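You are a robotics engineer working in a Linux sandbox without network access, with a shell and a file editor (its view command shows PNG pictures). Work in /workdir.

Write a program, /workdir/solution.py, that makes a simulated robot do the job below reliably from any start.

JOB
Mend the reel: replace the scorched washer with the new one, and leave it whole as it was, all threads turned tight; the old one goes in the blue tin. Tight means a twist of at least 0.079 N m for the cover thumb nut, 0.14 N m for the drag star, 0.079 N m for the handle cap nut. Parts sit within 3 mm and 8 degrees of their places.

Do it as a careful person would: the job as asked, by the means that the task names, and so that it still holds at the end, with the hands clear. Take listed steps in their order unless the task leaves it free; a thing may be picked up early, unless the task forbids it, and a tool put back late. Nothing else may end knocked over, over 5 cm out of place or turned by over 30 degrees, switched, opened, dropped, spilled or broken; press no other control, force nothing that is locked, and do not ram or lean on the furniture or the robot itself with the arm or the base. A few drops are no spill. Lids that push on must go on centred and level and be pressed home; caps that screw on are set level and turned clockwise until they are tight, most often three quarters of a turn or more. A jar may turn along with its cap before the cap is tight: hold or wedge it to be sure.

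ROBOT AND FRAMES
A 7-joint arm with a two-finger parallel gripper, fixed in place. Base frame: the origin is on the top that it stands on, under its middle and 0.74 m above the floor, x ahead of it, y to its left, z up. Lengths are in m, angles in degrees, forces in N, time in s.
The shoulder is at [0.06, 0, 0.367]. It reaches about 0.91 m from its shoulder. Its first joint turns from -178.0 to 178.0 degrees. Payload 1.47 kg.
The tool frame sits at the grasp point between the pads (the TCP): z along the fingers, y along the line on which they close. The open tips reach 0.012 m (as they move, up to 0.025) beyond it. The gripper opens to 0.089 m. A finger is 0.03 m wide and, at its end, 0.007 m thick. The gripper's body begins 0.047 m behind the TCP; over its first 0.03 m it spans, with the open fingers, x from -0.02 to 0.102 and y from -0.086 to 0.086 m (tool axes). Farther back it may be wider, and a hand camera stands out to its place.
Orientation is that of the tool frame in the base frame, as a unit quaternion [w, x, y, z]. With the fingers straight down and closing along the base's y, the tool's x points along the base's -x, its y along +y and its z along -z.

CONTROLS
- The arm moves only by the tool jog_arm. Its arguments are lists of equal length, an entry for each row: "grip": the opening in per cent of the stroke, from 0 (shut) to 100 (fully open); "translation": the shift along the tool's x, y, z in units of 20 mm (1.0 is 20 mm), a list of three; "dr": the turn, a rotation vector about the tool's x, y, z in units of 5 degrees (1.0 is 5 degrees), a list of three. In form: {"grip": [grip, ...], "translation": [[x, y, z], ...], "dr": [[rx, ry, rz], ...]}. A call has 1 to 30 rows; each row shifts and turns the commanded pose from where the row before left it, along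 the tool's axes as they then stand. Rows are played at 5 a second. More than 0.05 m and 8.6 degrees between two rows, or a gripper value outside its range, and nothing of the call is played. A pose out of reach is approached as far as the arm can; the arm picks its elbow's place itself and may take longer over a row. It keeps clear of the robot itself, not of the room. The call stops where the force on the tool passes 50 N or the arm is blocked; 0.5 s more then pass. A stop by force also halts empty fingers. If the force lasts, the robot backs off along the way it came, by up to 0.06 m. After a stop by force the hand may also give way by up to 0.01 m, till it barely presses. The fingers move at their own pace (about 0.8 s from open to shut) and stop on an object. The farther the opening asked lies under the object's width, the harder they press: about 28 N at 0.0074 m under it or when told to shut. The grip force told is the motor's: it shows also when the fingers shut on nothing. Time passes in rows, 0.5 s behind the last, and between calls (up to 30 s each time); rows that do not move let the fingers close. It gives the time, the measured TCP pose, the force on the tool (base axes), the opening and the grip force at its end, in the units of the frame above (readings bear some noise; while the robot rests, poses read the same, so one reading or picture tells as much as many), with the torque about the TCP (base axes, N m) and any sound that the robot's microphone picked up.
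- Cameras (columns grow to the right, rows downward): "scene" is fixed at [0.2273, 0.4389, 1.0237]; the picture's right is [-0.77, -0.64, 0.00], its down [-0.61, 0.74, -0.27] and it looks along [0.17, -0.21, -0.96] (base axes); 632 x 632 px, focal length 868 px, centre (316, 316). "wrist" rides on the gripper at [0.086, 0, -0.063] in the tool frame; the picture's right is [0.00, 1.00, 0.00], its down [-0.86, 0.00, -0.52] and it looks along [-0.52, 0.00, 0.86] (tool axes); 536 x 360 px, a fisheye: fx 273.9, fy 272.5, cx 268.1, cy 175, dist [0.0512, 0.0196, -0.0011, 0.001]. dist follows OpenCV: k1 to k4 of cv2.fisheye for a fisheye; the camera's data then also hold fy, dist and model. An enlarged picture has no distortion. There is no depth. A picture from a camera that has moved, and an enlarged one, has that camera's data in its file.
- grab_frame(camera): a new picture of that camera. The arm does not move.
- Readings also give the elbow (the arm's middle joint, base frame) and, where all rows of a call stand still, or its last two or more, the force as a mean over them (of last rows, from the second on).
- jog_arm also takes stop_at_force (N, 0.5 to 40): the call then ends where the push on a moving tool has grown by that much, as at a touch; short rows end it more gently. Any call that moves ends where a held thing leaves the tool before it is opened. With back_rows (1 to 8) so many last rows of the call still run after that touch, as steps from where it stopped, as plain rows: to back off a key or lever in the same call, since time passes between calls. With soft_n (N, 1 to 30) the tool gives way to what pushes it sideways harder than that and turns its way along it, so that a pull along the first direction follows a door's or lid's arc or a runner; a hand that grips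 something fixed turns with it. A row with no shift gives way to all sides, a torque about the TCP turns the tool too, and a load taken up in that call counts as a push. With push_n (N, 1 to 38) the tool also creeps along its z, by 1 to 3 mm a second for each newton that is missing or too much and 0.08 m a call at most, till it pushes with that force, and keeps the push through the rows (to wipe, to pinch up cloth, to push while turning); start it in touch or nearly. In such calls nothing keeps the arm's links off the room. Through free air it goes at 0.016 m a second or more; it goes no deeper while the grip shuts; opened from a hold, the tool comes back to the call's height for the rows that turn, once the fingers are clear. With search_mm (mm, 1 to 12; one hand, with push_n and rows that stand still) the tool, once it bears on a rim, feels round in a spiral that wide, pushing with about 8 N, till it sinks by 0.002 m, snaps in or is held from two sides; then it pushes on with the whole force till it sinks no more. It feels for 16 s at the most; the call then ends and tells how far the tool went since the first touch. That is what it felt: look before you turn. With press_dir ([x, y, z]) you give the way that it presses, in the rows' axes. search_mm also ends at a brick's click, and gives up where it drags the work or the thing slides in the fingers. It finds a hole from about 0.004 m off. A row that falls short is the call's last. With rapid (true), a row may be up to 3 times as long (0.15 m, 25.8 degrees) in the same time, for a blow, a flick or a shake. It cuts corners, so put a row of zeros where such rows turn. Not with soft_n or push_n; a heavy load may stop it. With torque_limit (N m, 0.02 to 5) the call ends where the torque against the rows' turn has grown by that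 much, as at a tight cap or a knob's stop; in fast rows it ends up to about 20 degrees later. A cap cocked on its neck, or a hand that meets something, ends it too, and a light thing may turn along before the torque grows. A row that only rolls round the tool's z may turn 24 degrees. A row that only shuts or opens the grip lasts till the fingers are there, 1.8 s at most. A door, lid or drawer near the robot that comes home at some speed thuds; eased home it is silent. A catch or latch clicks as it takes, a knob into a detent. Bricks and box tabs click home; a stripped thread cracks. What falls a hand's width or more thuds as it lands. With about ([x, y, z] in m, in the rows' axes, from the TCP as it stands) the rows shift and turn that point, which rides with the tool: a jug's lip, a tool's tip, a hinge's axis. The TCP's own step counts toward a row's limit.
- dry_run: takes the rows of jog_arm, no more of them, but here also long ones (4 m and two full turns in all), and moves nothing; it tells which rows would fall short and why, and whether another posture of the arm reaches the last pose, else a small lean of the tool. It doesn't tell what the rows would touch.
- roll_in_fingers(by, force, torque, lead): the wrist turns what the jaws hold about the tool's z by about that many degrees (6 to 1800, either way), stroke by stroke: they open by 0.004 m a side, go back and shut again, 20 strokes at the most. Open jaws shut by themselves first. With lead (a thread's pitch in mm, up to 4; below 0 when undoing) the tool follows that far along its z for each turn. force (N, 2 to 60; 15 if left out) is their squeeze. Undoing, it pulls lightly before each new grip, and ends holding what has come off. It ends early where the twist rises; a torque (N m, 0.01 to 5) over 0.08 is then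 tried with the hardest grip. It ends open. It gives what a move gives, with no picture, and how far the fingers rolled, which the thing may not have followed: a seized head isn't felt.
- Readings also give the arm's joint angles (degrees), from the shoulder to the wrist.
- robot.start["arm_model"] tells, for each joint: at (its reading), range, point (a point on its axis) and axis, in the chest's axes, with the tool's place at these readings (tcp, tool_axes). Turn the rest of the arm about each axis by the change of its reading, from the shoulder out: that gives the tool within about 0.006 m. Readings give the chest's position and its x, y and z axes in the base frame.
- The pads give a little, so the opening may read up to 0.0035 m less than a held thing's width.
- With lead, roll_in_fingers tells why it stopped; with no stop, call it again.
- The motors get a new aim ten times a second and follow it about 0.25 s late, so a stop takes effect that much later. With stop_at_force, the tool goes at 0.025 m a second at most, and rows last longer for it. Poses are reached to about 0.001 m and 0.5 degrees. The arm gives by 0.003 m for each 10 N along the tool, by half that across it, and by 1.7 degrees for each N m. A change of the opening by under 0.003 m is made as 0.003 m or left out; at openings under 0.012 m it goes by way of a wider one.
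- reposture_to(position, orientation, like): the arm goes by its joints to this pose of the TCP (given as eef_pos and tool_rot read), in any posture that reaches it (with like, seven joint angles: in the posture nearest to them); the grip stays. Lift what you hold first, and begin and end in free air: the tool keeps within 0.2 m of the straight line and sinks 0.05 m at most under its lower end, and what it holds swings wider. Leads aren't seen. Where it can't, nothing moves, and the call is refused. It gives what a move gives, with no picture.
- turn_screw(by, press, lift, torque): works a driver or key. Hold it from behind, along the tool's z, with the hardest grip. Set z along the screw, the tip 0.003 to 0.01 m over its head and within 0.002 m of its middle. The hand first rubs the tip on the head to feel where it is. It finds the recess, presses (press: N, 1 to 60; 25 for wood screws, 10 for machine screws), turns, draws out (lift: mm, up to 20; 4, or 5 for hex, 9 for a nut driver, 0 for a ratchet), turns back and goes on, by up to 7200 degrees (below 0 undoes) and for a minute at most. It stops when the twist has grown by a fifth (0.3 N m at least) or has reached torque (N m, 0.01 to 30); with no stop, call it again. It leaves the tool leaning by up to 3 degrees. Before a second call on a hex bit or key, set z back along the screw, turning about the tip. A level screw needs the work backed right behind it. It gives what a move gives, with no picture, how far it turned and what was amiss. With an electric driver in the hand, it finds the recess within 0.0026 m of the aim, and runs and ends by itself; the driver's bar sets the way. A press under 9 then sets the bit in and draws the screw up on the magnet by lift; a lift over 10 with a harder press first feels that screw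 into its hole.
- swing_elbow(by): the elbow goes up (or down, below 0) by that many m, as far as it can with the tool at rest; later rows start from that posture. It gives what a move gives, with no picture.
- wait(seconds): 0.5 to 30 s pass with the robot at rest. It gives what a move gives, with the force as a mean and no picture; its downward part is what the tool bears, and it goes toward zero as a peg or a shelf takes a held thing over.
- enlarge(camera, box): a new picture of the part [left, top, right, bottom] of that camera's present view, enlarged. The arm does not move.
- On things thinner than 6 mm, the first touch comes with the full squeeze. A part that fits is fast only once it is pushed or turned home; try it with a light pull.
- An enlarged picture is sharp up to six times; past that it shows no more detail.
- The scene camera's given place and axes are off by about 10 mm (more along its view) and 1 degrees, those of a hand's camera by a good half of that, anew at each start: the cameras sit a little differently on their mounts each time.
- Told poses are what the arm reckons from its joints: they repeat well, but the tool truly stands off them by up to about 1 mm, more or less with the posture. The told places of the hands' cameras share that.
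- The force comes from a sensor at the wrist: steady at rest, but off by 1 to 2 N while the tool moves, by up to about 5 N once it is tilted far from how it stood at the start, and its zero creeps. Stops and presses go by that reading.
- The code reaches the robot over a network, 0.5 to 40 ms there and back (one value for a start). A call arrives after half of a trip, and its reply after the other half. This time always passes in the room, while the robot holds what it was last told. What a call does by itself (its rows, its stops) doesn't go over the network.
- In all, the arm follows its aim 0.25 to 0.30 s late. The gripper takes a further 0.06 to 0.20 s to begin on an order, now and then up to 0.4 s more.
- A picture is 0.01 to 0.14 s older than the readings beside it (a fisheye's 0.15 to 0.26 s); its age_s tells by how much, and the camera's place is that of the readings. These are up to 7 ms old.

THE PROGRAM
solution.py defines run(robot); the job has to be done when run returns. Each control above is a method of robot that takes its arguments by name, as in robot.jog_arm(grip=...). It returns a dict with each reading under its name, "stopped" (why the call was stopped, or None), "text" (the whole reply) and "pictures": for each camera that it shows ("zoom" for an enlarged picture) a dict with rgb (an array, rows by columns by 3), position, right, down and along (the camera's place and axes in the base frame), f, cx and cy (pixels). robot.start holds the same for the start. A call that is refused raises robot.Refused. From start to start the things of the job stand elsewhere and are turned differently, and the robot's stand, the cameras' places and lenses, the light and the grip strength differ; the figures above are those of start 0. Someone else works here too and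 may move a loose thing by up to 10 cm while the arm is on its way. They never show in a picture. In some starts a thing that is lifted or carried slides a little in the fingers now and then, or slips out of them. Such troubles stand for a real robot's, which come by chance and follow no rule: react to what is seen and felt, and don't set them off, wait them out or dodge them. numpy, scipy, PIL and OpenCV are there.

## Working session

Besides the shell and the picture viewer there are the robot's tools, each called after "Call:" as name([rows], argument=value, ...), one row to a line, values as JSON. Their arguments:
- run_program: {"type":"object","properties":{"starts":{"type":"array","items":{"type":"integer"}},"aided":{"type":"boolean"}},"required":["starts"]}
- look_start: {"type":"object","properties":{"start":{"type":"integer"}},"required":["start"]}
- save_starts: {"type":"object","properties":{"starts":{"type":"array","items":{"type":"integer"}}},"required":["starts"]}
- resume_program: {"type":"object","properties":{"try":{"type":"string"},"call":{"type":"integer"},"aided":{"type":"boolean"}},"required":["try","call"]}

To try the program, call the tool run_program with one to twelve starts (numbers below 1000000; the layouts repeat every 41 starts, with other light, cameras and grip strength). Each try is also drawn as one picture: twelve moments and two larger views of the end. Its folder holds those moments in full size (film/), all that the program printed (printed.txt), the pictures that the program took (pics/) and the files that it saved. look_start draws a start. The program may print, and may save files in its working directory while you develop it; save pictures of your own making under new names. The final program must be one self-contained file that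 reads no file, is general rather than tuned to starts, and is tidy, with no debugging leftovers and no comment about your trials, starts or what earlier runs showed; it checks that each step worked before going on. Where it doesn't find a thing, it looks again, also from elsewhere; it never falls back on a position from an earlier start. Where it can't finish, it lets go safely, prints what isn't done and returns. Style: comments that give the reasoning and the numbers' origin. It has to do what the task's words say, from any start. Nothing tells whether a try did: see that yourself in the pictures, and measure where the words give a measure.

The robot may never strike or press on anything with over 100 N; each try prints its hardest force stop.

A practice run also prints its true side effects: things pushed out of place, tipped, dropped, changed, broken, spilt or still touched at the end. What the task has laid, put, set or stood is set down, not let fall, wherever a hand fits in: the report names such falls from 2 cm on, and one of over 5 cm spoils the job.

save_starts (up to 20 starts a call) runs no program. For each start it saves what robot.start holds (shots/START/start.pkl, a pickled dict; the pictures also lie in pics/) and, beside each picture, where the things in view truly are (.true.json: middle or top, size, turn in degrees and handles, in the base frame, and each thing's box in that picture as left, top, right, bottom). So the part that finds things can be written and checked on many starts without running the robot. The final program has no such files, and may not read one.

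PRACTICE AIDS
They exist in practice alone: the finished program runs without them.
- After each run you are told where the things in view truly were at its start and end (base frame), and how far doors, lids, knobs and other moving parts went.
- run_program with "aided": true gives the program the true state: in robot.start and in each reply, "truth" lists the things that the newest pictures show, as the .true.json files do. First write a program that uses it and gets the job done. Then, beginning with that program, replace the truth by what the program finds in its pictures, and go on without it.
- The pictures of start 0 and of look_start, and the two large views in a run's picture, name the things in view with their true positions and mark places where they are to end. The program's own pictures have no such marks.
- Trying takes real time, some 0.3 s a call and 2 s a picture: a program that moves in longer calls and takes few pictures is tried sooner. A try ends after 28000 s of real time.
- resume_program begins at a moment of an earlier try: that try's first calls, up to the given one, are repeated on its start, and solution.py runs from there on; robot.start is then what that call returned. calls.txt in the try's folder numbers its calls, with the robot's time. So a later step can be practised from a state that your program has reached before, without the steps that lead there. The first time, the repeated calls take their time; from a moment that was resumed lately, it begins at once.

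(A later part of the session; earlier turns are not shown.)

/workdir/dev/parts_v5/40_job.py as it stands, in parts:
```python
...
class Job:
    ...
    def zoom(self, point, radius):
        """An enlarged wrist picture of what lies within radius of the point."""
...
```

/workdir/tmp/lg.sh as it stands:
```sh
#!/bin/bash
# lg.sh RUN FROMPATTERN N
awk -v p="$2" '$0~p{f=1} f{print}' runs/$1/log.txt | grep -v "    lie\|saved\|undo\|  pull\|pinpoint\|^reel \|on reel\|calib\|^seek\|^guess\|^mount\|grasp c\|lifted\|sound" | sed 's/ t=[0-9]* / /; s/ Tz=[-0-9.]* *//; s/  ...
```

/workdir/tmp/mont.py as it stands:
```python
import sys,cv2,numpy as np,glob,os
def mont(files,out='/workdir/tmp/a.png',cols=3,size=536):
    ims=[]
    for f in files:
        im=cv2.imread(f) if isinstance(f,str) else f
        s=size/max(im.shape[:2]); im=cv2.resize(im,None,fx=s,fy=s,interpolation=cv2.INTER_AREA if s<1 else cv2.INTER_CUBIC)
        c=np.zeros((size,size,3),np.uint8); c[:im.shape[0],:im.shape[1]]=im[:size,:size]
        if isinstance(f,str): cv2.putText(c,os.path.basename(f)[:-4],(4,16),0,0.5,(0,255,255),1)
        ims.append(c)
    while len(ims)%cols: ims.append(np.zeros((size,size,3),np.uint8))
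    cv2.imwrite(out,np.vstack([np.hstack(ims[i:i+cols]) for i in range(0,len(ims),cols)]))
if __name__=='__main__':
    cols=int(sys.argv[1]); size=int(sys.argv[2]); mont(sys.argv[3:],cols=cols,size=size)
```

Call:
run_program(starts=[70,71,72,73,74,75,76,77,78,79,80,81])

```text
start 70: the program ran to its end; ended at 1679 s after 790 calls; force stops 0; side effects: none; picture: runs/041_start70/film.png
truly, at the start (base frame, m): new washer middle [0.269, -0.283, 0.033], turned 135.0 degrees; reel side cover middle [0.308, -0.484, 0.103], turned 135.0 degrees; drag sleeve middle [0.289, -0.465, 0.112], turned 135.0 degrees; reel handle middle [0.277, -0.453, 0.159], turned 135.0 degrees; cover thumb nut middle [0.349, -0.474, 0.112], turned 135.0 degrees; cover thumb nut middle [0.298, -0.525, 0.112], turned 135.0 degrees; drag star middle [0.289, -0.465, 0.129], turned 135.0 degrees; handle cap nut middle [0.289, -0.465, 0.151], turned 135.0 degrees; tin top [0.177, -0.191, 0.022], turned 135.0 degrees; trolling reel frame middle [0.306, -0.486, 0.086], turned 135.0 degrees; blue tin middle [0.177, -0.191, 0.029], turned 135.0 degrees
truly, at the end (base frame, m): reel side cover middle [0.308, -0.485, 0.102], turned 139.0 degrees; drag sleeve middle [0.287, -0.468, 0.112], turned 138.0 degrees; reel handle middle [0.274, -0.457, 0.159], turned 138.0 degrees; cover thumb nut middle [0.348, -0.473, 0.112], turned 120.0 degrees; cover thumb nut middle [0.3, -0.527, 0.112], turned 120.0 degrees; drag star middle [0.287, -0.467, 0.129], turned 18.0 degrees; handle cap nut middle [0.287, -0.467, 0.151], turned 114.0 degrees; scorched washer middle [0.178, -0.193, 0.025], turned 135.0 degrees; tin top [0.177, -0.191, 0.022], turned 135.0 degrees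; blue tin middle [0.177, -0.191, 0.029], turned 135.0 degrees; trolling reel frame middle [0.306, -0.487, 0.086], turned 139.0 degrees; reel project board middle [0.336, -0.456, 0.018], turned 135.0 degrees
the drag star had to be moved to make room for the fingers

start 71: the program ran to its end; ended at 2037 s after 942 calls; force stops 0; side effects: none; picture: runs/041_start71/film.png
truly, at the start (base frame, m): new washer middle [0.269, -0.283, 0.033], turned 135.0 degrees; reel side cover middle [0.308, -0.484, 0.103], turned 135.0 degrees; drag sleeve middle [0.288, -0.465, 0.112], turned 135.0 degrees; reel handle middle [0.277, -0.453, 0.159], turned 135.0 degrees; cover thumb nut middle [0.349, -0.474, 0.112], turned 135.0 degrees; cover thumb nut middle [0.298, -0.525, 0.112], turned 135.0 degrees; drag star middle [0.288, -0.465, 0.129], turned 135.0 degrees; handle cap nut middle [0.288, -0.465, 0.151], turned 135.0 degrees; tin top [0.177, -0.191, 0.022], turned 135.0 degrees; blue tin middle [0.177, -0.191, 0.029], turned 135.0 degrees
truly, at the end (base frame, m): reel side cover middle [0.307, -0.486, 0.103], turned 134.0 degrees; drag sleeve middle [0.288, -0.466, 0.112], turned 133.0 degrees; reel handle middle [0.277, -0.454, 0.159], turned 133.0 degrees; cover thumb nut middle [0.348, -0.477, 0.112], turned 121.0 degrees; cover thumb nut middle [0.296, -0.526, 0.112], turned 126.0 degrees; drag star middle [0.288, -0.466, 0.129], turned -46.0 degrees; handle cap nut middle [0.288, -0.466, 0.151], turned 123.0 degrees; scorched washer middle [0.176, -0.193, 0.025], turned 135.0 degrees; tin top [0.176, -0.192, 0.022], turned 135.0 degrees; blue tin middle [0.176, -0.192, 0.029], turned 135.0 degrees; trolling reel frame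 middle [0.306, -0.487, 0.086], turned 134.0 degrees; reel project board middle [0.336, -0.457, 0.018], turned 135.0 degrees
the handle slipped out of the fingers
the handle has to be laid down the right way round first
the handle cap nut slipped out of the fingers
the handle cap nut is no longer where it was

start 72: the program ran to its end; ended at 1457 s after 695 calls; force stops 0; side effects: none; picture: runs/041_start72/film.png
truly, at the start (base frame, m): new washer middle [0.269, -0.283, 0.033], turned 135.0 degrees; reel side cover middle [0.308, -0.484, 0.103], turned 135.0 degrees; drag sleeve middle [0.289, -0.465, 0.112], turned 135.0 degrees; reel handle middle [0.277, -0.453, 0.159], turned 135.0 degrees; cover thumb nut middle [0.349, -0.474, 0.112], turned 135.0 degrees; cover thumb nut middle [0.298, -0.525, 0.112], turned 135.0 degrees; drag star middle [0.289, -0.465, 0.129], turned 135.0 degrees; handle cap nut middle [0.289, -0.465, 0.151], turned 135.0 degrees; tin top [0.177, -0.191, 0.022], turned 135.0 degrees; trolling reel frame middle [0.306, -0.486, 0.086], turned 135.0 degrees; reel project board middle [0.336, -0.456, 0.018], turned 135.0 degrees; blue tin middle [0.177, -0.191, 0.029], turned 135.0 degrees; reel leaflet middle [0.143, -0.701, 0.133], turned 129.0 degrees
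truly, at the end (base frame, m): reel side cover middle [0.309, -0.485, 0.102], turned 128.0 degrees; drag sleeve middle [0.292, -0.464, 0.112], turned 127.0 degrees; reel handle middle [0.281, -0.451, 0.159], turned 128.0 degrees; cover thumb nut middle [0.35, -0.481, 0.112], turned 110.0 degrees; drag star middle [0.292, -0.464, 0.129], turned -54.0 degrees; handle cap nut middle [0.292, -0.464, 0.151], turned 100.0 degrees; scorched washer middle [0.177, -0.192, 0.025], turned 135.0 degrees; tin top [0.177, -0.192, 0.022], turned 135.0 degrees; blue tin middle [0.177, -0.192, 0.029], turned 135.0 degrees; trolling reel frame middle [0.307, -0.486, 0.086], turned 128.0 degrees; reel project board middle [0.337, -0.456, 0.018], turned 135.0 degrees

start 73: the program ran to its end; ended at 1565 s after 752 calls; force stops 0; side effects: none; picture: runs/041_start73/film.png
truly, at the start (base frame, m): new washer middle [0.269, -0.283, 0.033], turned 135.0 degrees; reel side cover middle [0.308, -0.484, 0.103], turned 135.0 degrees; drag sleeve middle [0.289, -0.465, 0.112], turned 135.0 degrees; reel handle middle [0.277, -0.453, 0.159], turned 135.0 degrees; cover thumb nut middle [0.349, -0.474, 0.112], turned 135.0 degrees; cover thumb nut middle [0.298, -0.525, 0.112], turned 135.0 degrees; drag star middle [0.289, -0.465, 0.129], turned 135.0 degrees; handle cap nut middle [0.289, -0.465, 0.151], turned 135.0 degrees; tin top [0.177, -0.191, 0.022], turned 135.0 degrees; blue tin middle [0.177, -0.191, 0.029], turned 135.0 degrees
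truly, at the end (base frame, m): reel side cover middle [0.308, -0.484, 0.103], turned 129.0 degrees; drag sleeve middle [0.291, -0.464, 0.112], turned 128.0 degrees; reel handle middle [0.28, -0.45, 0.159], turned 130.0 degrees; cover thumb nut middle [0.349, -0.479, 0.112], turned 116.0 degrees; cover thumb nut middle [0.293, -0.524, 0.112], turned 121.0 degrees; drag star middle [0.291, -0.463, 0.129], turned -52.0 degrees; handle cap nut middle [0.291, -0.463, 0.151], turned 174.0 degrees; scorched washer middle [0.179, -0.191, 0.025], turned 136.0 degrees; tin top [0.178, -0.191, 0.022], turned 135.0 degrees; blue tin middle [0.178, -0.191, 0.029], turned 135.0 degrees; trolling reel frame middle [0.306, -0.486, 0.086], turned 128.0 degrees; reel project board middle [0.337, -0.456, 0.018], turned 135.0 degrees; reel leaflet middle [0.049, -0.608, 0.133], turned 130.0 degrees
the cover slipped out of the fingers

start 74: the program ran to its end; ended at 1790 s after 877 calls; force stops 0; side effects: none; picture: runs/041_start74/film.png
truly, at the start (base frame, m): new washer middle [0.283, 0.269, 0.033], turned -135.0 degrees; reel side cover middle [0.484, 0.307, 0.103], turned -135.0 degrees; drag sleeve middle [0.465, 0.288, 0.112], turned -135.0 degrees; reel handle middle [0.453, 0.276, 0.159], turned -135.0 degrees; cover thumb nut middle [0.475, 0.348, 0.112], turned -135.0 degrees; cover thumb nut middle [0.525, 0.298, 0.112], turned -135.0 degrees; drag star middle [0.465, 0.288, 0.129], turned -135.0 degrees; handle cap nut middle [0.465, 0.288, 0.151], turned -135.0 degrees; tin top [0.191, 0.177, 0.022], turned -135.0 degrees; reel leaflet middle [0.684, 0.108, 0.133], turned -141.0 degrees; trolling reel frame middle [0.486, 0.306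, 0.086], turned -135.0 degrees
truly, at the end (base frame, m): reel side cover middle [0.486, 0.308, 0.103], turned -129.0 degrees; drag sleeve middle [0.47, 0.287, 0.112], turned -129.0 degrees; reel handle middle [0.459, 0.274, 0.159], turned -129.0 degrees; cover thumb nut middle [0.472, 0.348, 0.112], turned 49.0 degrees; cover thumb nut middle [0.528, 0.303, 0.112], turned -138.0 degrees; drag star middle [0.469, 0.287, 0.129], turned 50.0 degrees; handle cap nut middle [0.469, 0.287, 0.151], turned -155.0 degrees; scorched washer middle [0.193, 0.178, 0.025], turned -135.0 degrees; tin top [0.192, 0.177, 0.022], turned -135.0 degrees; blue tin middle [0.192, 0.177, 0.029], turned -135.0 degrees; trolling reel frame middle [0.488, 0.307, 0.086], turned -129.0 degrees; reel project board middle [0.457, 0.336, 0.018], turned -135.0 degrees
the cover is not on its post
the cover is no longer where it was

start 75: the program ran to its end; ended at 1495 s after 726 calls; force stops 0; side effects: none; picture: runs/041_start75/film.png
truly, at the start (base frame, m): new washer middle [0.34, 0.04, 0.033], turned 180.0 degrees; reel side cover middle [0.51, -0.075, 0.103], turned 180.0 degrees; drag sleeve middle [0.483, -0.075, 0.112], turned -180.0 degrees; reel handle middle [0.466, -0.075, 0.159], turned 180.0 degrees; cover thumb nut middle [0.532, -0.039, 0.112], turned 180.0 degrees; cover thumb nut middle [0.532, -0.111, 0.112], turned 180.0 degrees; drag star middle [0.483, -0.075, 0.129], turned 180.0 degrees; handle cap nut middle [0.483, -0.075, 0.151], turned 180.0 degrees; tin top [0.21, 0.04, 0.022], turned -180.0 degrees; trolling reel frame middle [0.51, -0.077, 0.086], turned 180.0 degrees; reel project board middle [0.51, -0.035, 0.018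], turned -180.0 degrees; reel leaflet middle [0.583, -0.34, 0.133], turned -178.0 degrees; blue tin middle [0.21, 0.04, 0.029], turned -180.0 degrees
truly, at the end (base frame, m): reel side cover middle [0.51, -0.076, 0.103], turned -176.0 degrees; drag sleeve middle [0.484, -0.078, 0.112], turned -178.0 degrees; reel handle middle [0.467, -0.078, 0.159], turned -178.0 degrees; cover thumb nut middle [0.53, -0.039, 0.112], turned 173.0 degrees; cover thumb nut middle [0.534, -0.111, 0.112], turned 175.0 degrees; drag star middle [0.483, -0.078, 0.129], turned 3.0 degrees; handle cap nut middle [0.483, -0.078, 0.151], turned 162.0 degrees; scorched washer middle [0.211, 0.041, 0.025], turned 180.0 degrees; tin top [0.21, 0.04, 0.022], turned -180.0 degrees; blue tin middle [0.21, 0.04, 0.029], turned -180.0 degrees; trolling reel frame middle [0.51, -0.078, 0.086], turned -177.0 degrees; reel project board middle [0.51, -0.036, 0.018], turned -180.0 degrees
the fingers did not close on the scorched washer

start 76: the program ran to its end; ended at 1173 s after 610 calls; force stops 0; side effects: rl frame was pushed out of place; picture: runs/041_start76/film.png
truly, at the start (base frame, m): new washer middle [0.269, -0.283, 0.033], turned 135.0 degrees; reel side cover middle [0.308, -0.484, 0.103], turned 135.0 degrees; drag sleeve middle [0.289, -0.465, 0.112], turned 135.0 degrees; reel handle middle [0.277, -0.453, 0.159], turned 135.0 degrees; cover thumb nut middle [0.349, -0.474, 0.112], turned 135.0 degrees; cover thumb nut middle [0.298, -0.525, 0.112], turned 135.0 degrees; drag star middle [0.289, -0.465, 0.129], turned 135.0 degrees; handle cap nut middle [0.289, -0.465, 0.151], turned 135.0 degrees; tin top [0.177, -0.191, 0.022], turned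 135.0 degrees; trolling reel frame middle [0.306, -0.486, 0.086], turned 135.0 degrees; blue tin middle [0.177, -0.191, 0.029], turned 135.0 degrees; reel project board middle [0.336, -0.456, 0.018], turned 135.0 degrees
truly, at the end (base frame, m): main gear middle [0.102, -0.243, 0.089], turned 150.0 degrees; new washer middle [0.269, -0.283, 0.033], turned 135.0 degrees; reel side cover middle [0.198, -0.376, 0.037], turned 141.0 degrees; drag sleeve middle [0.133, -0.423, 0.03], turned 138.0 degrees; reel handle middle [0.38, -0.338, 0.039], turned 135.0 degrees; cover thumb nut middle [0.461, -0.462, 0.025], turned 149.0 degrees; cover thumb nut middle [0.338, -0.372, 0.025], turned 147.0 degrees; drag star middle [0.427, -0.411, 0.023], turned -45.0 degrees; handle cap nut middle [0.333, -0.335, 0.025], turned 135.0 degrees; scorched washer middle [0.102, -0.243, 0.097], turned 145.0 degrees; tin top [0.322, -0.161, 0.004], turned 135.0 degrees; reel leaflet middle [0.027, -0.636, 0.133], turned 131.0 degrees; trolling reel frame middle [0.125, -0.259, 0.086], turned 149.0 degrees; reel project board middle [0.336, -0.456, 0.018], turned 135.0 degrees; blue fishing t-shirt middle [-0.222, -0.28, 0.035], its own corners (two of the hem, then the upper outer ends) [[-0.168, -0.34, 0.002], [-0.235, -0.3, 0.001], [-0.164, -0.199, 0.001], [-0.231, -0.375, 0.003]], the middle of its top edge [-0.25, -0.178, 0.002], 17% lying open; blue tin middle [0.322, -0.161, 0.011], turned 135.0 degrees
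the scorched washer slipped out of the fingers
the tin was not found
the tin was not found
the tin was not found
the tin was not found
the arm was stopped: stopped in row 6: the held thing left the tool; the commanded pose is now the measured one
the fingers did not close on the scorched washer
the fingers did not close on the scorched washer
the fingers did not close on the scorched washer
the fingers did not close on the scorched washer
FAILED Trouble('too many tries')

start 77: the program ran to its end; ended at 1220 s after 576 calls; force stops 0; side effects: none; picture: runs/041_start77/film.png
truly, at the start (base frame, m): new washer middle [0.39, 0.04, 0.033], turned 180.0 degrees; reel side cover middle [0.56, -0.075, 0.103], turned 180.0 degrees; drag sleeve middle [0.533, -0.075, 0.112], turned -180.0 degrees; reel handle middle [0.516, -0.075, 0.159], turned 180.0 degrees; cover thumb nut middle [0.582, -0.039, 0.112], turned 180.0 degrees; cover thumb nut middle [0.582, -0.111, 0.112], turned 180.0 degrees; drag star middle [0.533, -0.075, 0.129], turned 180.0 degrees; handle cap nut middle [0.533, -0.075, 0.151], turned 180.0 degrees; tin top [0.26, 0.04, 0.022], turned -180.0 degrees; blue tin middle [0.26, 0.04, 0.029], turned -180.0 degrees; trolling reel frame middle [0.56, -0.077, 0.086], turned 180.0 degrees; reel project board middle [0.56, -0.035, 0.018], turned -180.0 degrees
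truly, at the end (base frame, m): reel side cover middle [0.56, -0.075, 0.103], turned -180.0 degrees; drag sleeve middle [0.395, -0.156, 0.03], turned -180.0 degrees; reel handle middle [0.507, 0.079, 0.039], turned 180.0 degrees; cover thumb nut middle [0.481, 0.013, 0.025], turned -159.0 degrees; cover thumb nut middle [0.651, 0.044, 0.025], turned -174.0 degrees; drag star middle [0.597, 0.061, 0.023], turned 0.0 degrees; handle cap nut middle [0.471, 0.048, 0.025], turned -179.0 degrees; scorched washer middle [0.261, 0.039, 0.025], turned 179.0 degrees; tin top [0.26, 0.04, 0.022], turned 180.0 degrees; reel project board middle [0.56, -0.035, 0.018], turned 180.0 degrees; trolling reel frame middle [0.559, -0.077, 0.086], turned -180.0 degrees; blue tin middle [0.26, 0.04, 0.029], turned 180.0 degrees; reel leaflet middle [0.574, -0.355, 0.133], turned 173.0 degrees
the cover thumb nut is no longer where it was
the cover thumb nut lies where the hand can't get at it
the fingers did not close on the cover thumb nut
the fingers did not close on the cover thumb nut
the fingers did not close on the cover thumb nut
the cover thumb nut lies where the hand can't get at it
the cover thumb nut lies where the hand can't get at it
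the fingers did not close on the cover thumb nut
the cover thumb nut lies where the hand can't get at it
the cover thumb nut lies where the hand can't get at it
FAILED Trouble('too many tries')

start 78: the program ran to its end; ended at 1529 s after 743 calls; force stops 0; side effects: none; picture: runs/041_start78/film.png
truly, at the start (base frame, m): new washer middle [0.34, 0.09, 0.033], turned 180.0 degrees; reel side cover middle [0.51, -0.025, 0.103], turned 180.0 degrees; drag sleeve middle [0.483, -0.025, 0.112], turned -180.0 degrees; reel handle middle [0.466, -0.025, 0.159], turned 180.0 degrees; cover thumb nut middle [0.532, 0.011, 0.112], turned 180.0 degrees; cover thumb nut middle [0.532, -0.061, 0.112], turned 180.0 degrees; drag star middle [0.483, -0.025, 0.129], turned 180.0 degrees; handle cap nut middle [0.483, -0.025, 0.151], turned 180.0 degrees; tin top [0.21, 0.09, 0.022], turned -180.0 degrees; trolling reel frame middle [0.51, -0.027, 0.086], turned 180.0 degrees; blue tin middle [0.21, 0.09, 0.029], turned -180.0 degrees; reel project board middle [0.51, 0.015, 0.018], turned -180.0 degrees
truly, at the end (base frame, m): reel side cover middle [0.51, -0.028, 0.103], turned -170.0 degrees; drag sleeve middle [0.484, -0.032, 0.112], turned -172.0 degrees; reel handle middle [0.467, -0.034, 0.159], turned -171.0 degrees; cover thumb nut middle [0.526, 0.012, 0.112], turned -179.0 degrees; cover thumb nut middle [0.538, -0.059, 0.112], turned 174.0 degrees; drag star middle [0.484, -0.031, 0.129], turned 9.0 degrees; handle cap nut middle [0.484, -0.031, 0.151], turned 162.0 degrees; scorched washer middle [0.211, 0.089, 0.025], turned -179.0 degrees; tin top [0.211, 0.091, 0.022], turned -180.0 degrees; blue tin middle [0.211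, 0.091, 0.029], turned -180.0 degrees; trolling reel frame middle [0.511, -0.029, 0.086], turned -171.0 degrees; reel project board middle [0.51, 0.014, 0.018], turned -180.0 degrees
the thread of the cover thumb nut does not take

start 79: the program ran to its end; ended at 1490 s after 713 calls; force stops 0; side effects: none; picture: runs/041_start79/film.png
truly, at the start (base frame, m): new washer middle [0.269, -0.283, 0.033], turned 135.0 degrees; reel side cover middle [0.308, -0.484, 0.103], turned 135.0 degrees; reel handle middle [0.277, -0.453, 0.159], turned 135.0 degrees; cover thumb nut middle [0.349, -0.474, 0.112], turned 135.0 degrees; cover thumb nut middle [0.298, -0.525, 0.112], turned 135.0 degrees; drag star middle [0.288, -0.465, 0.129], turned 135.0 degrees; handle cap nut middle [0.288, -0.465, 0.151], turned 135.0 degrees; tin top [0.177, -0.191, 0.022], turned 135.0 degrees; trolling reel frame middle [0.306, -0.486, 0.086], turned 135.0 degrees; reel project board middle [0.336, -0.456, 0.018], turned 135.0 degrees; blue tin middle [0.177, -0.191, 0.029], turned 135.0 degrees; reel leaflet middle [0.154, -0.722, 0.133], turned 133.0 degrees
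truly, at the end (base frame, m): reel side cover middle [0.308, -0.485, 0.103], turned 133.0 degrees; drag sleeve middle [0.289, -0.466, 0.112], turned 121.0 degrees; reel handle middle [0.277, -0.453, 0.159], turned 133.0 degrees; cover thumb nut middle [0.348, -0.477, 0.112], turned 138.0 degrees; cover thumb nut middle [0.296, -0.526, 0.112], turned 124.0 degrees; drag star middle [0.289, -0.466, 0.129], turned -48.0 degrees; handle cap nut middle [0.289, -0.466, 0.151], turned 101.0 degrees; scorched washer middle [0.176, -0.195, 0.025], turned 134.0 degrees; tin top [0.176, -0.193, 0.022], turned 135.0 degrees; blue tin middle [0.176, -0.193, 0.029], turned 135.0 degrees; trolling reel frame middle [0.306, -0.487, 0.086], turned 133.0 degrees; reel project board middle [0.336, -0.457, 0.018], turned 135.0 degrees
the cover is not down on its seat

start 80: the program ran to its end; ended at 1465 s after 695 calls; force stops 0; side effects: none; picture: runs/041_start80/film.png
truly, at the start (base frame, m): new washer middle [0.269, -0.283, 0.033], turned 135.0 degrees; reel side cover middle [0.308, -0.484, 0.103], turned 135.0 degrees; drag sleeve middle [0.289, -0.465, 0.112], turned 135.0 degrees; reel handle middle [0.277, -0.453, 0.159], turned 135.0 degrees; cover thumb nut middle [0.349, -0.474, 0.112], turned 135.0 degrees; cover thumb nut middle [0.298, -0.525, 0.112], turned 135.0 degrees; drag star middle [0.289, -0.465, 0.129], turned 135.0 degrees; handle cap nut middle [0.289, -0.465, 0.151], turned 135.0 degrees; tin top [0.177, -0.191, 0.022], turned 135.0 degrees; trolling reel frame middle [0.306, -0.486, 0.086], turned 135.0 degrees; reel project board middle [0.336, -0.456, 0.018], turned 135.0 degrees; blue tin middle [0.177, -0.191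, 0.029], turned 135.0 degrees; reel leaflet middle [0.084, -0.624, 0.133], turned 133.0 degrees
truly, at the end (base frame, m): reel side cover middle [0.307, -0.486, 0.103], turned 142.0 degrees; drag sleeve middle [0.286, -0.469, 0.112], turned 140.0 degrees; reel handle middle [0.273, -0.459, 0.159], turned 142.0 degrees; cover thumb nut middle [0.347, -0.471, 0.112], turned -7.0 degrees; cover thumb nut middle [0.302, -0.527, 0.112], turned 130.0 degrees; drag star middle [0.286, -0.469, 0.129], turned -38.0 degrees; handle cap nut middle [0.286, -0.469, 0.151], turned 119.0 degrees; scorched washer middle [0.177, -0.192, 0.025], turned 134.0 degrees; tin top [0.177, -0.191, 0.022], turned 135.0 degrees; blue tin middle [0.177, -0.191, 0.029], turned 135.0 degrees; trolling reel frame middle [0.306, -0.487, 0.086], turned 142.0 degrees; reel project board middle [0.336, -0.456, 0.018], turned 135.0 degrees; reel leaflet middle [0.084, -0.624, 0.133], turned 133.0 degrees; blue fishing t-shirt middle [-0.222, -0.28, 0.035], its own corners (two of the hem, then the upper outer ends) [[-0.168, -0.34, 0.002], [-0.235, -0.3, 0.001], [-0.164, -0.199, 0.001], [-0.231, -0.375, 0.003]], the middle of its top edge [-0.25, -0.178, 0.002], 17% lying open

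start 81: the program ran to its end; ended at 1536 s after 739 calls; force stops 0; side effects: none; picture: runs/041_start81/film.png
truly, at the start (base frame, m): new washer middle [0.269, -0.283, 0.033], turned 135.0 degrees; reel side cover middle [0.308, -0.484, 0.103], turned 135.0 degrees; drag sleeve middle [0.289, -0.465, 0.112], turned 135.0 degrees; reel handle middle [0.277, -0.453, 0.159], turned 135.0 degrees; cover thumb nut middle [0.349, -0.474, 0.112], turned 135.0 degrees; cover thumb nut middle [0.298, -0.525, 0.112], turned 135.0 degrees; drag star middle [0.289, -0.465, 0.129], turned 135.0 degrees; handle cap nut middle [0.289, -0.465, 0.151], turned 135.0 degrees; tin top [0.177, -0.191, 0.022], turned 135.0 degrees; blue fishing t-shirt middle [-0.222, -0.28, 0.035], its own corners (two of the hem, then the upper outer ends) [[-0.168, -0.34, 0.002], [-0.235, -0.3, 0.001], [-0.164, -0.199, 0.001], [-0.231, -0.375, 0.003]], the middle of its top edge [-0.25, -0.178, 0.002], 17% lying open; reel leaflet middle [0.181, -0.694, 0.133], turned 131.0 degrees
truly, at the end (base frame, m): reel side cover middle [0.308, -0.484, 0.103], turned 134.0 degrees; drag sleeve middle [0.289, -0.465, 0.112], turned 134.0 degrees; reel handle middle [0.277, -0.452, 0.159], turned 132.0 degrees; cover thumb nut middle [0.349, -0.475, 0.112], turned 124.0 degrees; drag star middle [0.289, -0.464, 0.129], turned -46.0 degrees; handle cap nut middle [0.289, -0.464, 0.151], turned 116.0 degrees; scorched washer middle [0.178, -0.192, 0.025], turned 135.0 degrees; tin top [0.177, -0.191, 0.022], turned 135.0 degrees; blue tin middle [0.177, -0.191, 0.029], turned 135.0 degrees; trolling reel frame middle [0.306, -0.485, 0.086], turned 134.0 degrees; reel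 project board middle [0.336, -0.456, 0.018], turned 135.0 degrees
```

```bash
cd /workdir; awk '/== 9 /{f=1} f' runs/041_start76/log.txt | grep -v "saved\|  lie" | sed 's/  */ /g' | cut -c1-175 | head -24; echo; awk '/== 9 /{f=1} f' runs/041_start75/log.txt | grep -v "saved\|  lie" | sed 's/  */ /g' | cut -c1-175 | head -18
```

```text
== 9 put the scorched washer in the tin
 pinpoint 0.88 0.87 [-0.408 0.314 0. 0.023]
reel 0.78 0.76 [-0.19 0.114 0. -0.059]
 pinpoint 0.94 0.89 [-0.28 -0.229 0. 0. ]
 on reel 0.83 0.75 [-0.47 -0.082 0.476 0. ]
 grasp c=324 t=668 p=(27.2,-0.0) tip=96.0 e=(0.7,0.1,0.5) yaw=0.1 w=36.0 F=(0.3,0.4,0.0) Tz=0.01 
 !! DROP scorched washer at [0.026 0.002 0.111 5.152] c=325 t=670 p=(27.3,0.6) tip=112.1 e=(0.0,0.0,0.0) yaw=0.1 w=7.9 F=(0.9,-0.7,0.8) Tz=0.0 stopped in row 6: the held thing
 !! TROUBLE the scorched washer slipped out of the fingers c=325 t=670 p=(27.3,0.6) tip=112.1 e=(0.0,0.0,0.0) yaw=0.1 w=7.9 F=(0.9,-0.7,0.8) Tz=0.0 stopped in row 6: the held 
 pinpoint 0.03 0.16 [-3.084 -1.947 0. 12.031]
seek tin 0.52 [ 0.324 0.042 0.018 88.092]
 pinpoint 0.14 0.16 [ 1.934 -6.683 0. -8.079]
seek tin 0.48 [ 0.342 -0.204 0. 176.092]
 pinpoint 0.15 0.23 [ 2.287 -1.399 0. 10.617]
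seek tin 0.40 [ 0.172 -0.135 0.018 92.092]
 pinpoint 0.21 0.18 [-0.527 -8.154 0. -4.166]
seek tin 0.94 [ 0.244 -0.231 0. 0.092]
 pinpoint 0.39 0.32 [0.353 2.079 0. 1.053]
seek tin 0.42 [ 0.319 -0.153 0.018 0.092]
 pinpoint 0.19 0.30 [-0.153 -6.68 0. 11.139]
seek tin 0.41 [ 0.466 -0.107 0. 44.092]
 pinpoint 0.09 0.40 [6.122 3.028 0. 9.264]
seek tin 0.50 [ 0.244 -0.231 0. 0.092]
 pinpoint 0.36 0.24 [-0.5 2.241 0. 1.153]
seek tin 0.43 [0.317 0.023 0.018 0.092]

== 9 put the scorched washer in the tin
 pinpoint 0.74 0.77 [0.055 0.396 0. 0.028]
reel 0.75 0.74 [-0.175 0.038 0. -0.01 ]
 pinpoint 0.91 0.89 [-0.258 0.127 0. 0. ]
 on reel 0.79 0.82 [-0.051 -0.013 0.409 0. ]
 grasp c=321 t=660 p=(27.4,-0.2) tip=95.4 e=(0.4,-0.2,-0.0) yaw=-0.2 w=36.0 F=(-0.1,-1.7,0.8) Tz=-0.01 
 lifted False c=322 t=665 p=(27.1,-0.3) foot=159.9 e=(0.1,-0.2,-0.1) yaw=-0.2 w=36.0 F=(0.2,0.1,0.0) Tz=-0.03 
tin place [0. 0. 0.004 0. ] -6 0.275
 between 0.69 0.58 [ 0.295 -0.495 0. -0.154 -0.004] | 0.83 [-0.276 -0.271 -0.721]
 set True 4.9 c=328 t=675 p=(275.5,-146.2) foot=26.9 e=(-0.3,-0.2,0.0) yaw=-6.8 w=36.0 F=(0.1,-0.1,0.4) Tz=0.01 
 set True 4.8 c=329 t=676 p=(275.5,-146.2) foot=26.8 e=(-0.4,-0.2,0.0) yaw=-6.8 w=36.0 F=(-0.1,-0.2,1.0) Tz=0.01 
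 set True 4.6 c=330 t=677 p=(275.4,-146.0) foot=26.6 e=(-0.6,-0.0,0.0) yaw=-6.8 w=36.0 F=(0.1,-0.0,0.4) Tz=0.0 
 set True 4.6 c=331 t=678 p=(275.4,-146.0) foot=26.6 e=(-0.7,-0.0,0.0) yaw=-6.8 w=36.0 F=(0.4,-0.1,0.6) Tz=0.01 
 pinpoint 0.71 0.77 [ 0.267 -1.291 0. -0.024]
 pinpoint 0.73 0.65 [-0.738 -0.241 0. 0. ]
== 10 put on the new washer
reel 0.74 0.72 [ 0.396 -0.033 0. 0.302]
 pinpoint 0.79 0.87 [-0.185 0.143 0. 0. ]
```

```bash
cd /workdir && awk '/== 9 /{f=1} f' runs/041_start76/log.txt | grep -v "saved\|  lie" | sed 's/  */ /g' | awk '/TROUBLE the tin/{n++} n>=4' | grep -v "^seek\|^ pinp" | cut -c1-150 | head -32; grep -n -A1 "seek tin 0.9" runs/041_start76/log.txt | cut -c1-90 | head -24
```

```text
 !! TROUBLE the tin was not found c=461 t=864 p=(333.9,21.2) tip=161.6 e=(-0.2,0.5,-0.0) yaw=-0.2 w=4.3 F=(0.0,0.0,-8.7) Tz=0.0 
 !! TROUBLE the arm was stopped: stopped in row 6: the held thing left the tool; the commanded pose is now the measured one c=463 t=867 p=(252.9,-100.
reel 0.11 0.15 [ 7.452 -3.45 0. 7.596]
reel 0.08 0.17 [ -8.533 -2.244 0. -21.581]
reel 0.11 0.18 [-10.811 0.227 0. 16.748]
 comb scorched washer 0,0 0.42 [-61.867 -9.437 84. ]
 comb scorched washer 0,0 0.41 [ 60.889 -14.322 84. ]
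 comb scorched washer 1,0 0.35 [116.702 51.491 18. ]
FOUND scorched washer c=517 [135.733 53.972 40.936] tilt 86 base [ 0.174 -0.426 0.041]
 way 47 [-76.154 -51.121 0. ] span 0.0358 release 14
 fetch c=524 t=994 p=(142.5,32.2) tip=41.5 e=(-0.5,-0.2,0.1) yaw=-76.4 w=0.0 F=(0.9,0.9,1.0) Tz=0.18 
 !! TROUBLE the fingers did not close on the scorched washer c=525 t=995 p=(142.6,32.1) tip=41.9 e=(-0.4,-0.3,0.0) yaw=-76.2 w=43.9 F=(1.5,0.7,0.1) Tz
 comb scorched washer 2,1 0.42 [183.921 164.248 18. ]
FOUND scorched washer c=551 [191.04 179.554 66.665] tilt 62 base [ 0.046 -0.476 0.067]
 way 11 [-107.357 -57.41 0. ] span 0.0358 release 0
 fetch c=558 t=1062 p=(203.6,150.3) tip=60.2 e=(0.5,-0.1,0.5) yaw=-107.3 w=0.0 F=(0.6,0.2,1.0) Tz=0.08 
 !! TROUBLE the fingers did not close on the scorched washer c=559 t=1064 p=(203.6,150.3) tip=60.6 e=(0.5,-0.1,0.4) yaw=-107.3 w=43.9 F=(0.7,0.2,1.1) 
FOUND scorched washer c=576 [195.664 194.528 26.663] tilt 86 base [ 0.032 -0.483 0.027]
 way 17 [80.497 13.917 0. ] span 0.0358 release -60
 fetch c=584 t=1117 p=(210.4,164.6) tip=19.9 e=(-0.3,0.1,0.3) yaw=80.4 w=0.0 F=(0.6,0.4,0.7) Tz=0.02 
 !! TROUBLE the fingers did not close on the scorched washer c=585 t=1118 p=(210.4,164.6) tip=20.3 e=(-0.3,0.1,0.2) yaw=80.4 w=43.6 F=(0.6,0.4,0.5) Tz
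FOUND scorched washer c=602 [199.838 212.28 38.194] tilt 61 base [ 0.016 -0.492 0.038]
 way 12 [-96.788 -25.976 0. ] span 0.0358 release 20
 fetch c=609 t=1172 p=(217.6,177.8) tip=28.4 e=(0.9,-0.5,0.2) yaw=-96.9 w=0.0 F=(0.7,0.3,1.0) Tz=0.04 
 !! TROUBLE the fingers did not close on the scorched washer c=610 t=1173 p=(216.7,178.3) tip=28.7 e=(0.0,-0.1,0.1) yaw=-96.9 w=43.2 F=(0.6,0.2,0.8) T
Traceback (most recent call last):
 File "solution.py", line 1834, in run
 try: f(robot)
 ~^^^^^^^
 File "solution.py", line 1894, in run
 do_steps(Job(robot))
 ~~~~~~~~^^^^^^^^^^^^
11:seek tin 0.94 [ 0.301 -0.115  0.018  0.   ]
12-  pinpoint 0.96 0.97 [-0.15  -0.208  0.     0.069]
--
205:seek tin 0.94 [ 0.244 -0.231  0.     0.092]
206-  pinpoint 0.39 0.32 [0.353 2.079 0.    1.053]
--
230:seek tin 0.95 [ 0.243 -0.232  0.     0.092]
231-  pinpoint 0.35 0.26 [0.773 2.637 0.    2.123]
--
255:seek tin 0.91 [ 0.242 -0.231  0.     0.092]
256-  pinpoint 0.34 0.26 [1.593 2.952 0.    2.166]
--
282:seek tin 0.90 [ 0.242 -0.228  0.     0.092]
283-  pinpoint 0.27 0.21 [-1.905  2.737  0.     2.622]
```

View /workdir/runs/041_start76/film.png

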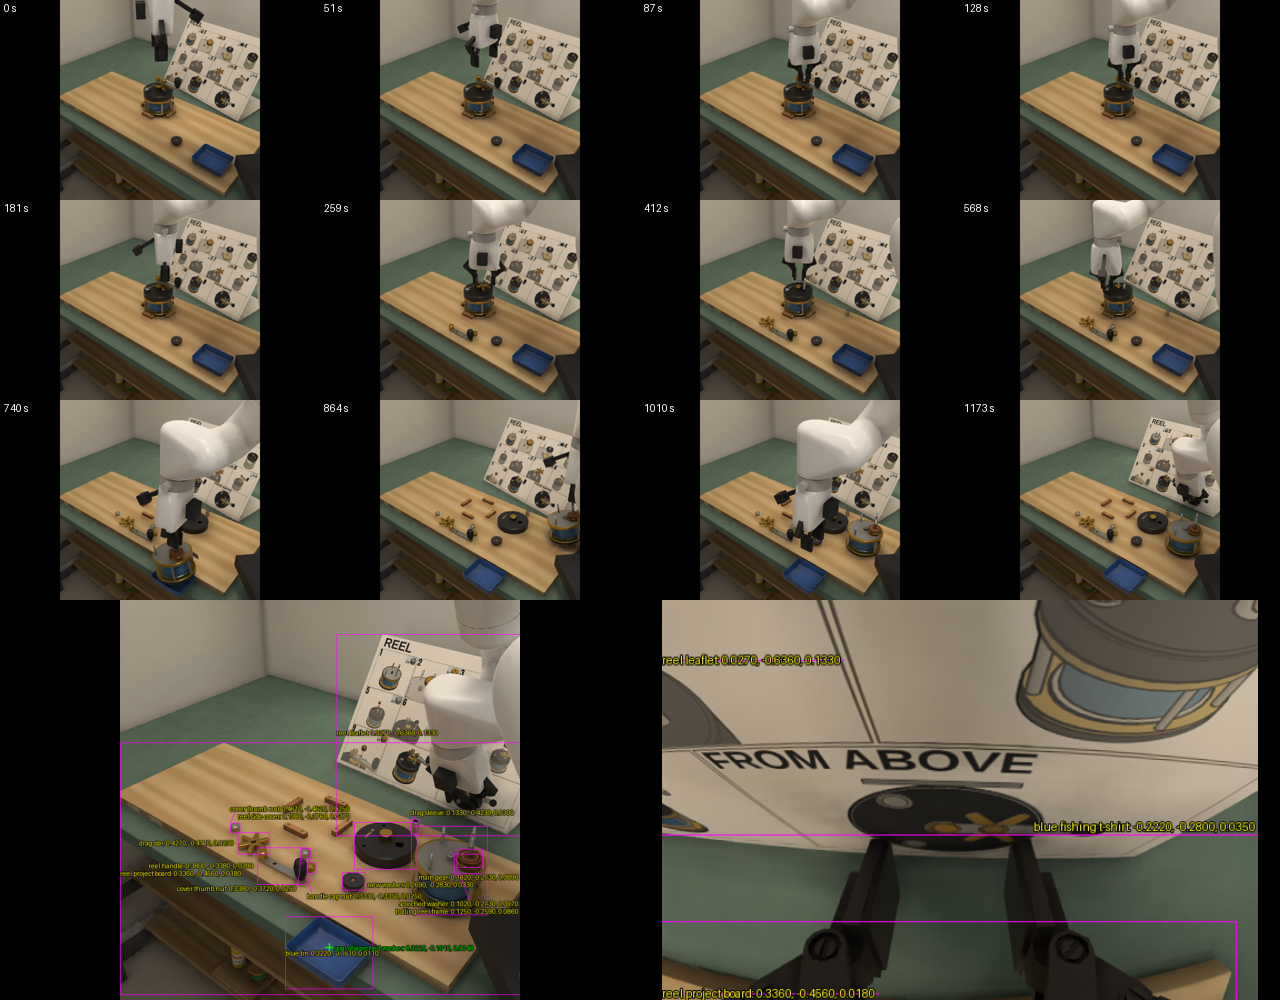

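```bash
cd /workdir && cat > tmp/acc.py <<'EOF'
import sys,re,glob
for d in sorted(glob.glob(f'/workdir/runs/{sys.argv[1]}')):
    L=[]
    for l in open(d+'/log.txt'):
        if l.startswith('    lie'): L.append(l.split())
        elif l.startswith('FOUND'):
            ok=[x for x in L if float(x[2])>.42 and x[-1]=='False']; b=max(ok,key=lambda x:float(x[3]))
            print(d[-7:],re.sub(r' base.*|\.\d+','',l.strip()[6:]).replace('  ',' '),'| score',b[1],'fit',b[2],'gap',b[7]); L=[]
        elif l.startswith('  comb'): L=[]
EOF
python3 tmp/acc.py '041_*'; echo; tmp/lg.sh 041_start77 "no longer" 14 150
```

```text
start70 drag star c=567 [ -7 -105  23] tilt 1 | score 0.66 fit 0.60 gap -0.6
start70 drag star c=575 [ -7 -105  22] tilt 1 | score 0.66 fit 0.67 gap -0.2
start70 drag star c=602 [ -72 -124  22] tilt 0 | score 0.83 fit 0.60 gap -1.1
start71 handle c=192 [ 59 -227  6] tilt 76 | score 0.52 fit 0.48 gap -6.5
start71 handle c=219 [ 10 -96 28] tilt 82 | score 0.68 fit 0.80 gap -0.3
start71 handle c=248 [-130 -103  39] tilt 1 | score 0.65 fit 0.60 gap -0.3
start71 handle cap nut c=780 [ 88 -100  24] tilt 176 | score 0.44 fit 0.57 gap -1.6
start71 handle cap nut c=826 [ 99 -89 24] tilt 3 | score 0.68 fit 0.58 gap -0.7
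start71 handle cap nut c=852 [ 12 -100  24] tilt 3 | score 0.64 fit 0.58 gap -1.0
start73 cover c=422 [151  -2 36] tilt 0 | score 0.87 fit 0.69 gap 0.4
start74 cover c=548 [212  2 36 ] tilt 0 | score 0.87 fit 0.65 gap -0.7
start75 scorched washer c=710 [ 249 -110  52] tilt 89 | score 0.47 fit 0.48 gap -5.7
start76 scorched washer c=517 [135 53 40] tilt 86 | score 0.26 fit 0.44 gap 4.9
start76 scorched washer c=551 [191 179 66] tilt 62 | score 0.47 fit 0.43 gap 49.6
start76 scorched washer c=576 [195 194 26] tilt 86 | score 0.36 fit 0.44 gap 8.6
start76 scorched washer c=602 [199 212  38] tilt 61 | score 0.46 fit 0.50 gap 21.2
start77 cover thumb nut c=422 [-17 -57 13] tilt 5 | score 0.41 fit 0.51 gap -11.3
start77 cover thumb nut c=443 [ -18 -141  36] tilt 108 | score 0.33 fit 0.44 gap -2.8
start77 cover thumb nut c=467 [ -18 -141  36 ] tilt 111 | score 0.35 fit 0.44 gap -2.9
start77 cover thumb nut c=490 [ -18 -142  36] tilt 110 | score 0.27 fit 0.51 gap -10.5
start77 cover thumb nut c=514 [ -27 -149  16] tilt 111 | score 0.28 fit 0.53 gap -10.2
start77 cover thumb nut c=527 [ -27 -149  16] tilt 116 | score 0.28 fit 0.54 gap -10.3
start77 cover thumb nut c=540 [ -26 -154  32 ] tilt 104 | score 0.26 fit 0.44 gap -4.1
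start77 cover thumb nut c=563 [ -18 -145  23] tilt 110 | score 0.29 fit 0.50 gap -3.8
start77 cover thumb nut c=576 [ -28 -149  17] tilt 112 | score 0.28 fit 0.53 gap -10.0

 !! TROUBLE the cover thumb nut is no longer where it was c=395 p=(33.5,-111.3) tip=36.8 e=(0.0,0.4,-0.1) yaw=119.9 w=24.0 F=(-0.5,0.3,-0.2)
 comb cover thumb nut 0,-1 0.31 [ -1.43 -145.299 18. ]
 comb cover thumb nut 0,-1 0.31 [-30.791 -73.184 18. ]
FOUND cover thumb nut c=422 [-17.57 -57.656 13.713] tilt 5
 !! TROUBLE the cover thumb nut lies where the hand can't get at it c=422 p=(-26.4,-75.4) tip=121.6 e=(0.1,-0.0,-0.5) yaw=-0.8 w=89.0 F=(-0.3,0.4,0.2)
 comb cover thumb nut 0,-1 0.35 [ -19.625 -136.19 18. ]
FOUND cover thumb nut c=443 [ -18.234 -141.095 36.428] tilt 108
 way 69 [-77.842 -55.459 -25.788] span 0.0156 release 16
 fetch c=451 p=(-27.0,-152.9) tip=34.1 e=(0.2,-0.2,-0.2) yaw=-77.6 w=0.0 F=(-0.2,0.2,0.1)
 !! TROUBLE the fingers did not close on the cover thumb nut c=452 p=(-27.0,-152.9) tip=33.1 e=(0.2,-0.2,-0.3) yaw=-77.6 w=24.0 F=(0.0,0.2,0.1)
FOUND cover thumb nut c=467 [ -18.083 -141.266 36.49 ] tilt 111
 way 87 [93.955 40.103 18.425] span 0.0156 release -36
 fetch c=474 p=(-26.8,-145.9) tip=36.8 e=(-0.4,0.4,-0.2) yaw=93.6 w=0.0 F=(-0.4,0.3,0.0)
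 !! TROUBLE the fingers did not close on the cover thumb nut c=475 p=(-26.8,-145.9) tip=35.8 e=(-0.4,0.4,-0.3) yaw=93.6 w=24.0 F=(-0.4,0.3,0.1)
```

```bash
cd /workdir && awk '/== 18 /{f=1} f' runs/041_start75/log.txt | grep -v "saved\|  lie" | sed 's/  */ /g' | cut -c1-140 | head -16; for s in 70 71 72 73 74 78 79 80 81; do awk '/== 18 /{f=1} f' runs/041_start$s/log.txt | grep pinpoint | cut -c12-20 | tr '\n' '|'; done; echo; python3 - <<'EOF'
import glob,os
d='/workdir/runs/041_start75'
zs=sorted(glob.glob(d+'/pics/*zoom.png'),key=lambda f:int(os.path.basename(f).split('_')[0])); es=[int(l.split()[0]) for l in open(d+'/calls.txt') if 'enlarge' in l]
f=[z for z,e in zip(zs,es) if 686<=e]; print(len(f)); os.system('cd /workdir; python3 tmp/mont.py 4 300 '+' '.join(f[:3]+f[-1:]))
EOF
```

```text
== 18 make sure that the scorched washer is in the tin
 pinpoint 0.73 0.80 [-0.554 0.814 0. 0.065]
 pinpoint 0.25 0.40 [ 13.27 -21.327 0. 0. ]
 pinpoint 0.72 0.82 [-0.042 -0.352 0. 0.002]
 pinpoint 0.21 0.55 [-0.678 0.356 0. 0. ]
 comb scorched washer 3,-1 0.37 [ 242.055 -111.771 18. ]
FOUND scorched washer c=710 [ 249.93 -110.933 52.301] tilt 89 base [0.261 0.035 0.052]
 way 14 [-3.116 9.295 -0. ] span 0.0358 release -60
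 fetch c=717 t=1478 p=(233.4,-124.7) tip=46.2 e=(0.4,-0.3,-0.1) yaw=-3.2 w=0.0 F=(0.6,-0.2,0.1) Tz=-0.01 
 !! TROUBLE the fingers did not close on the scorched washer c=718 t=1479 p=(233.3,-124.7) tip=46.7 e=(0.3,-0.3,-0.1) yaw=-3.2 w=43.6 F=(0.5
 pinpoint 0.70 0.72 [ 0.103 0.336 0. -0.074]
 pinpoint 0.61 0.61 [-0.575 -0.464 0. 0. ]
DONE
0.88 0.85|0.82 0.78|0.88 0.78|0.75 0.75|0.79 0.52|0.67 0.70|0.88 0.69|0.76 0.74|0.72 0.66|0.76 0.70|0.80 0.71|0.70 0.74|0.87 0.69|0.74 0.78|0.96 0.71|0.92 0.86|0.79 0.64|0.77 0.68|
13
```

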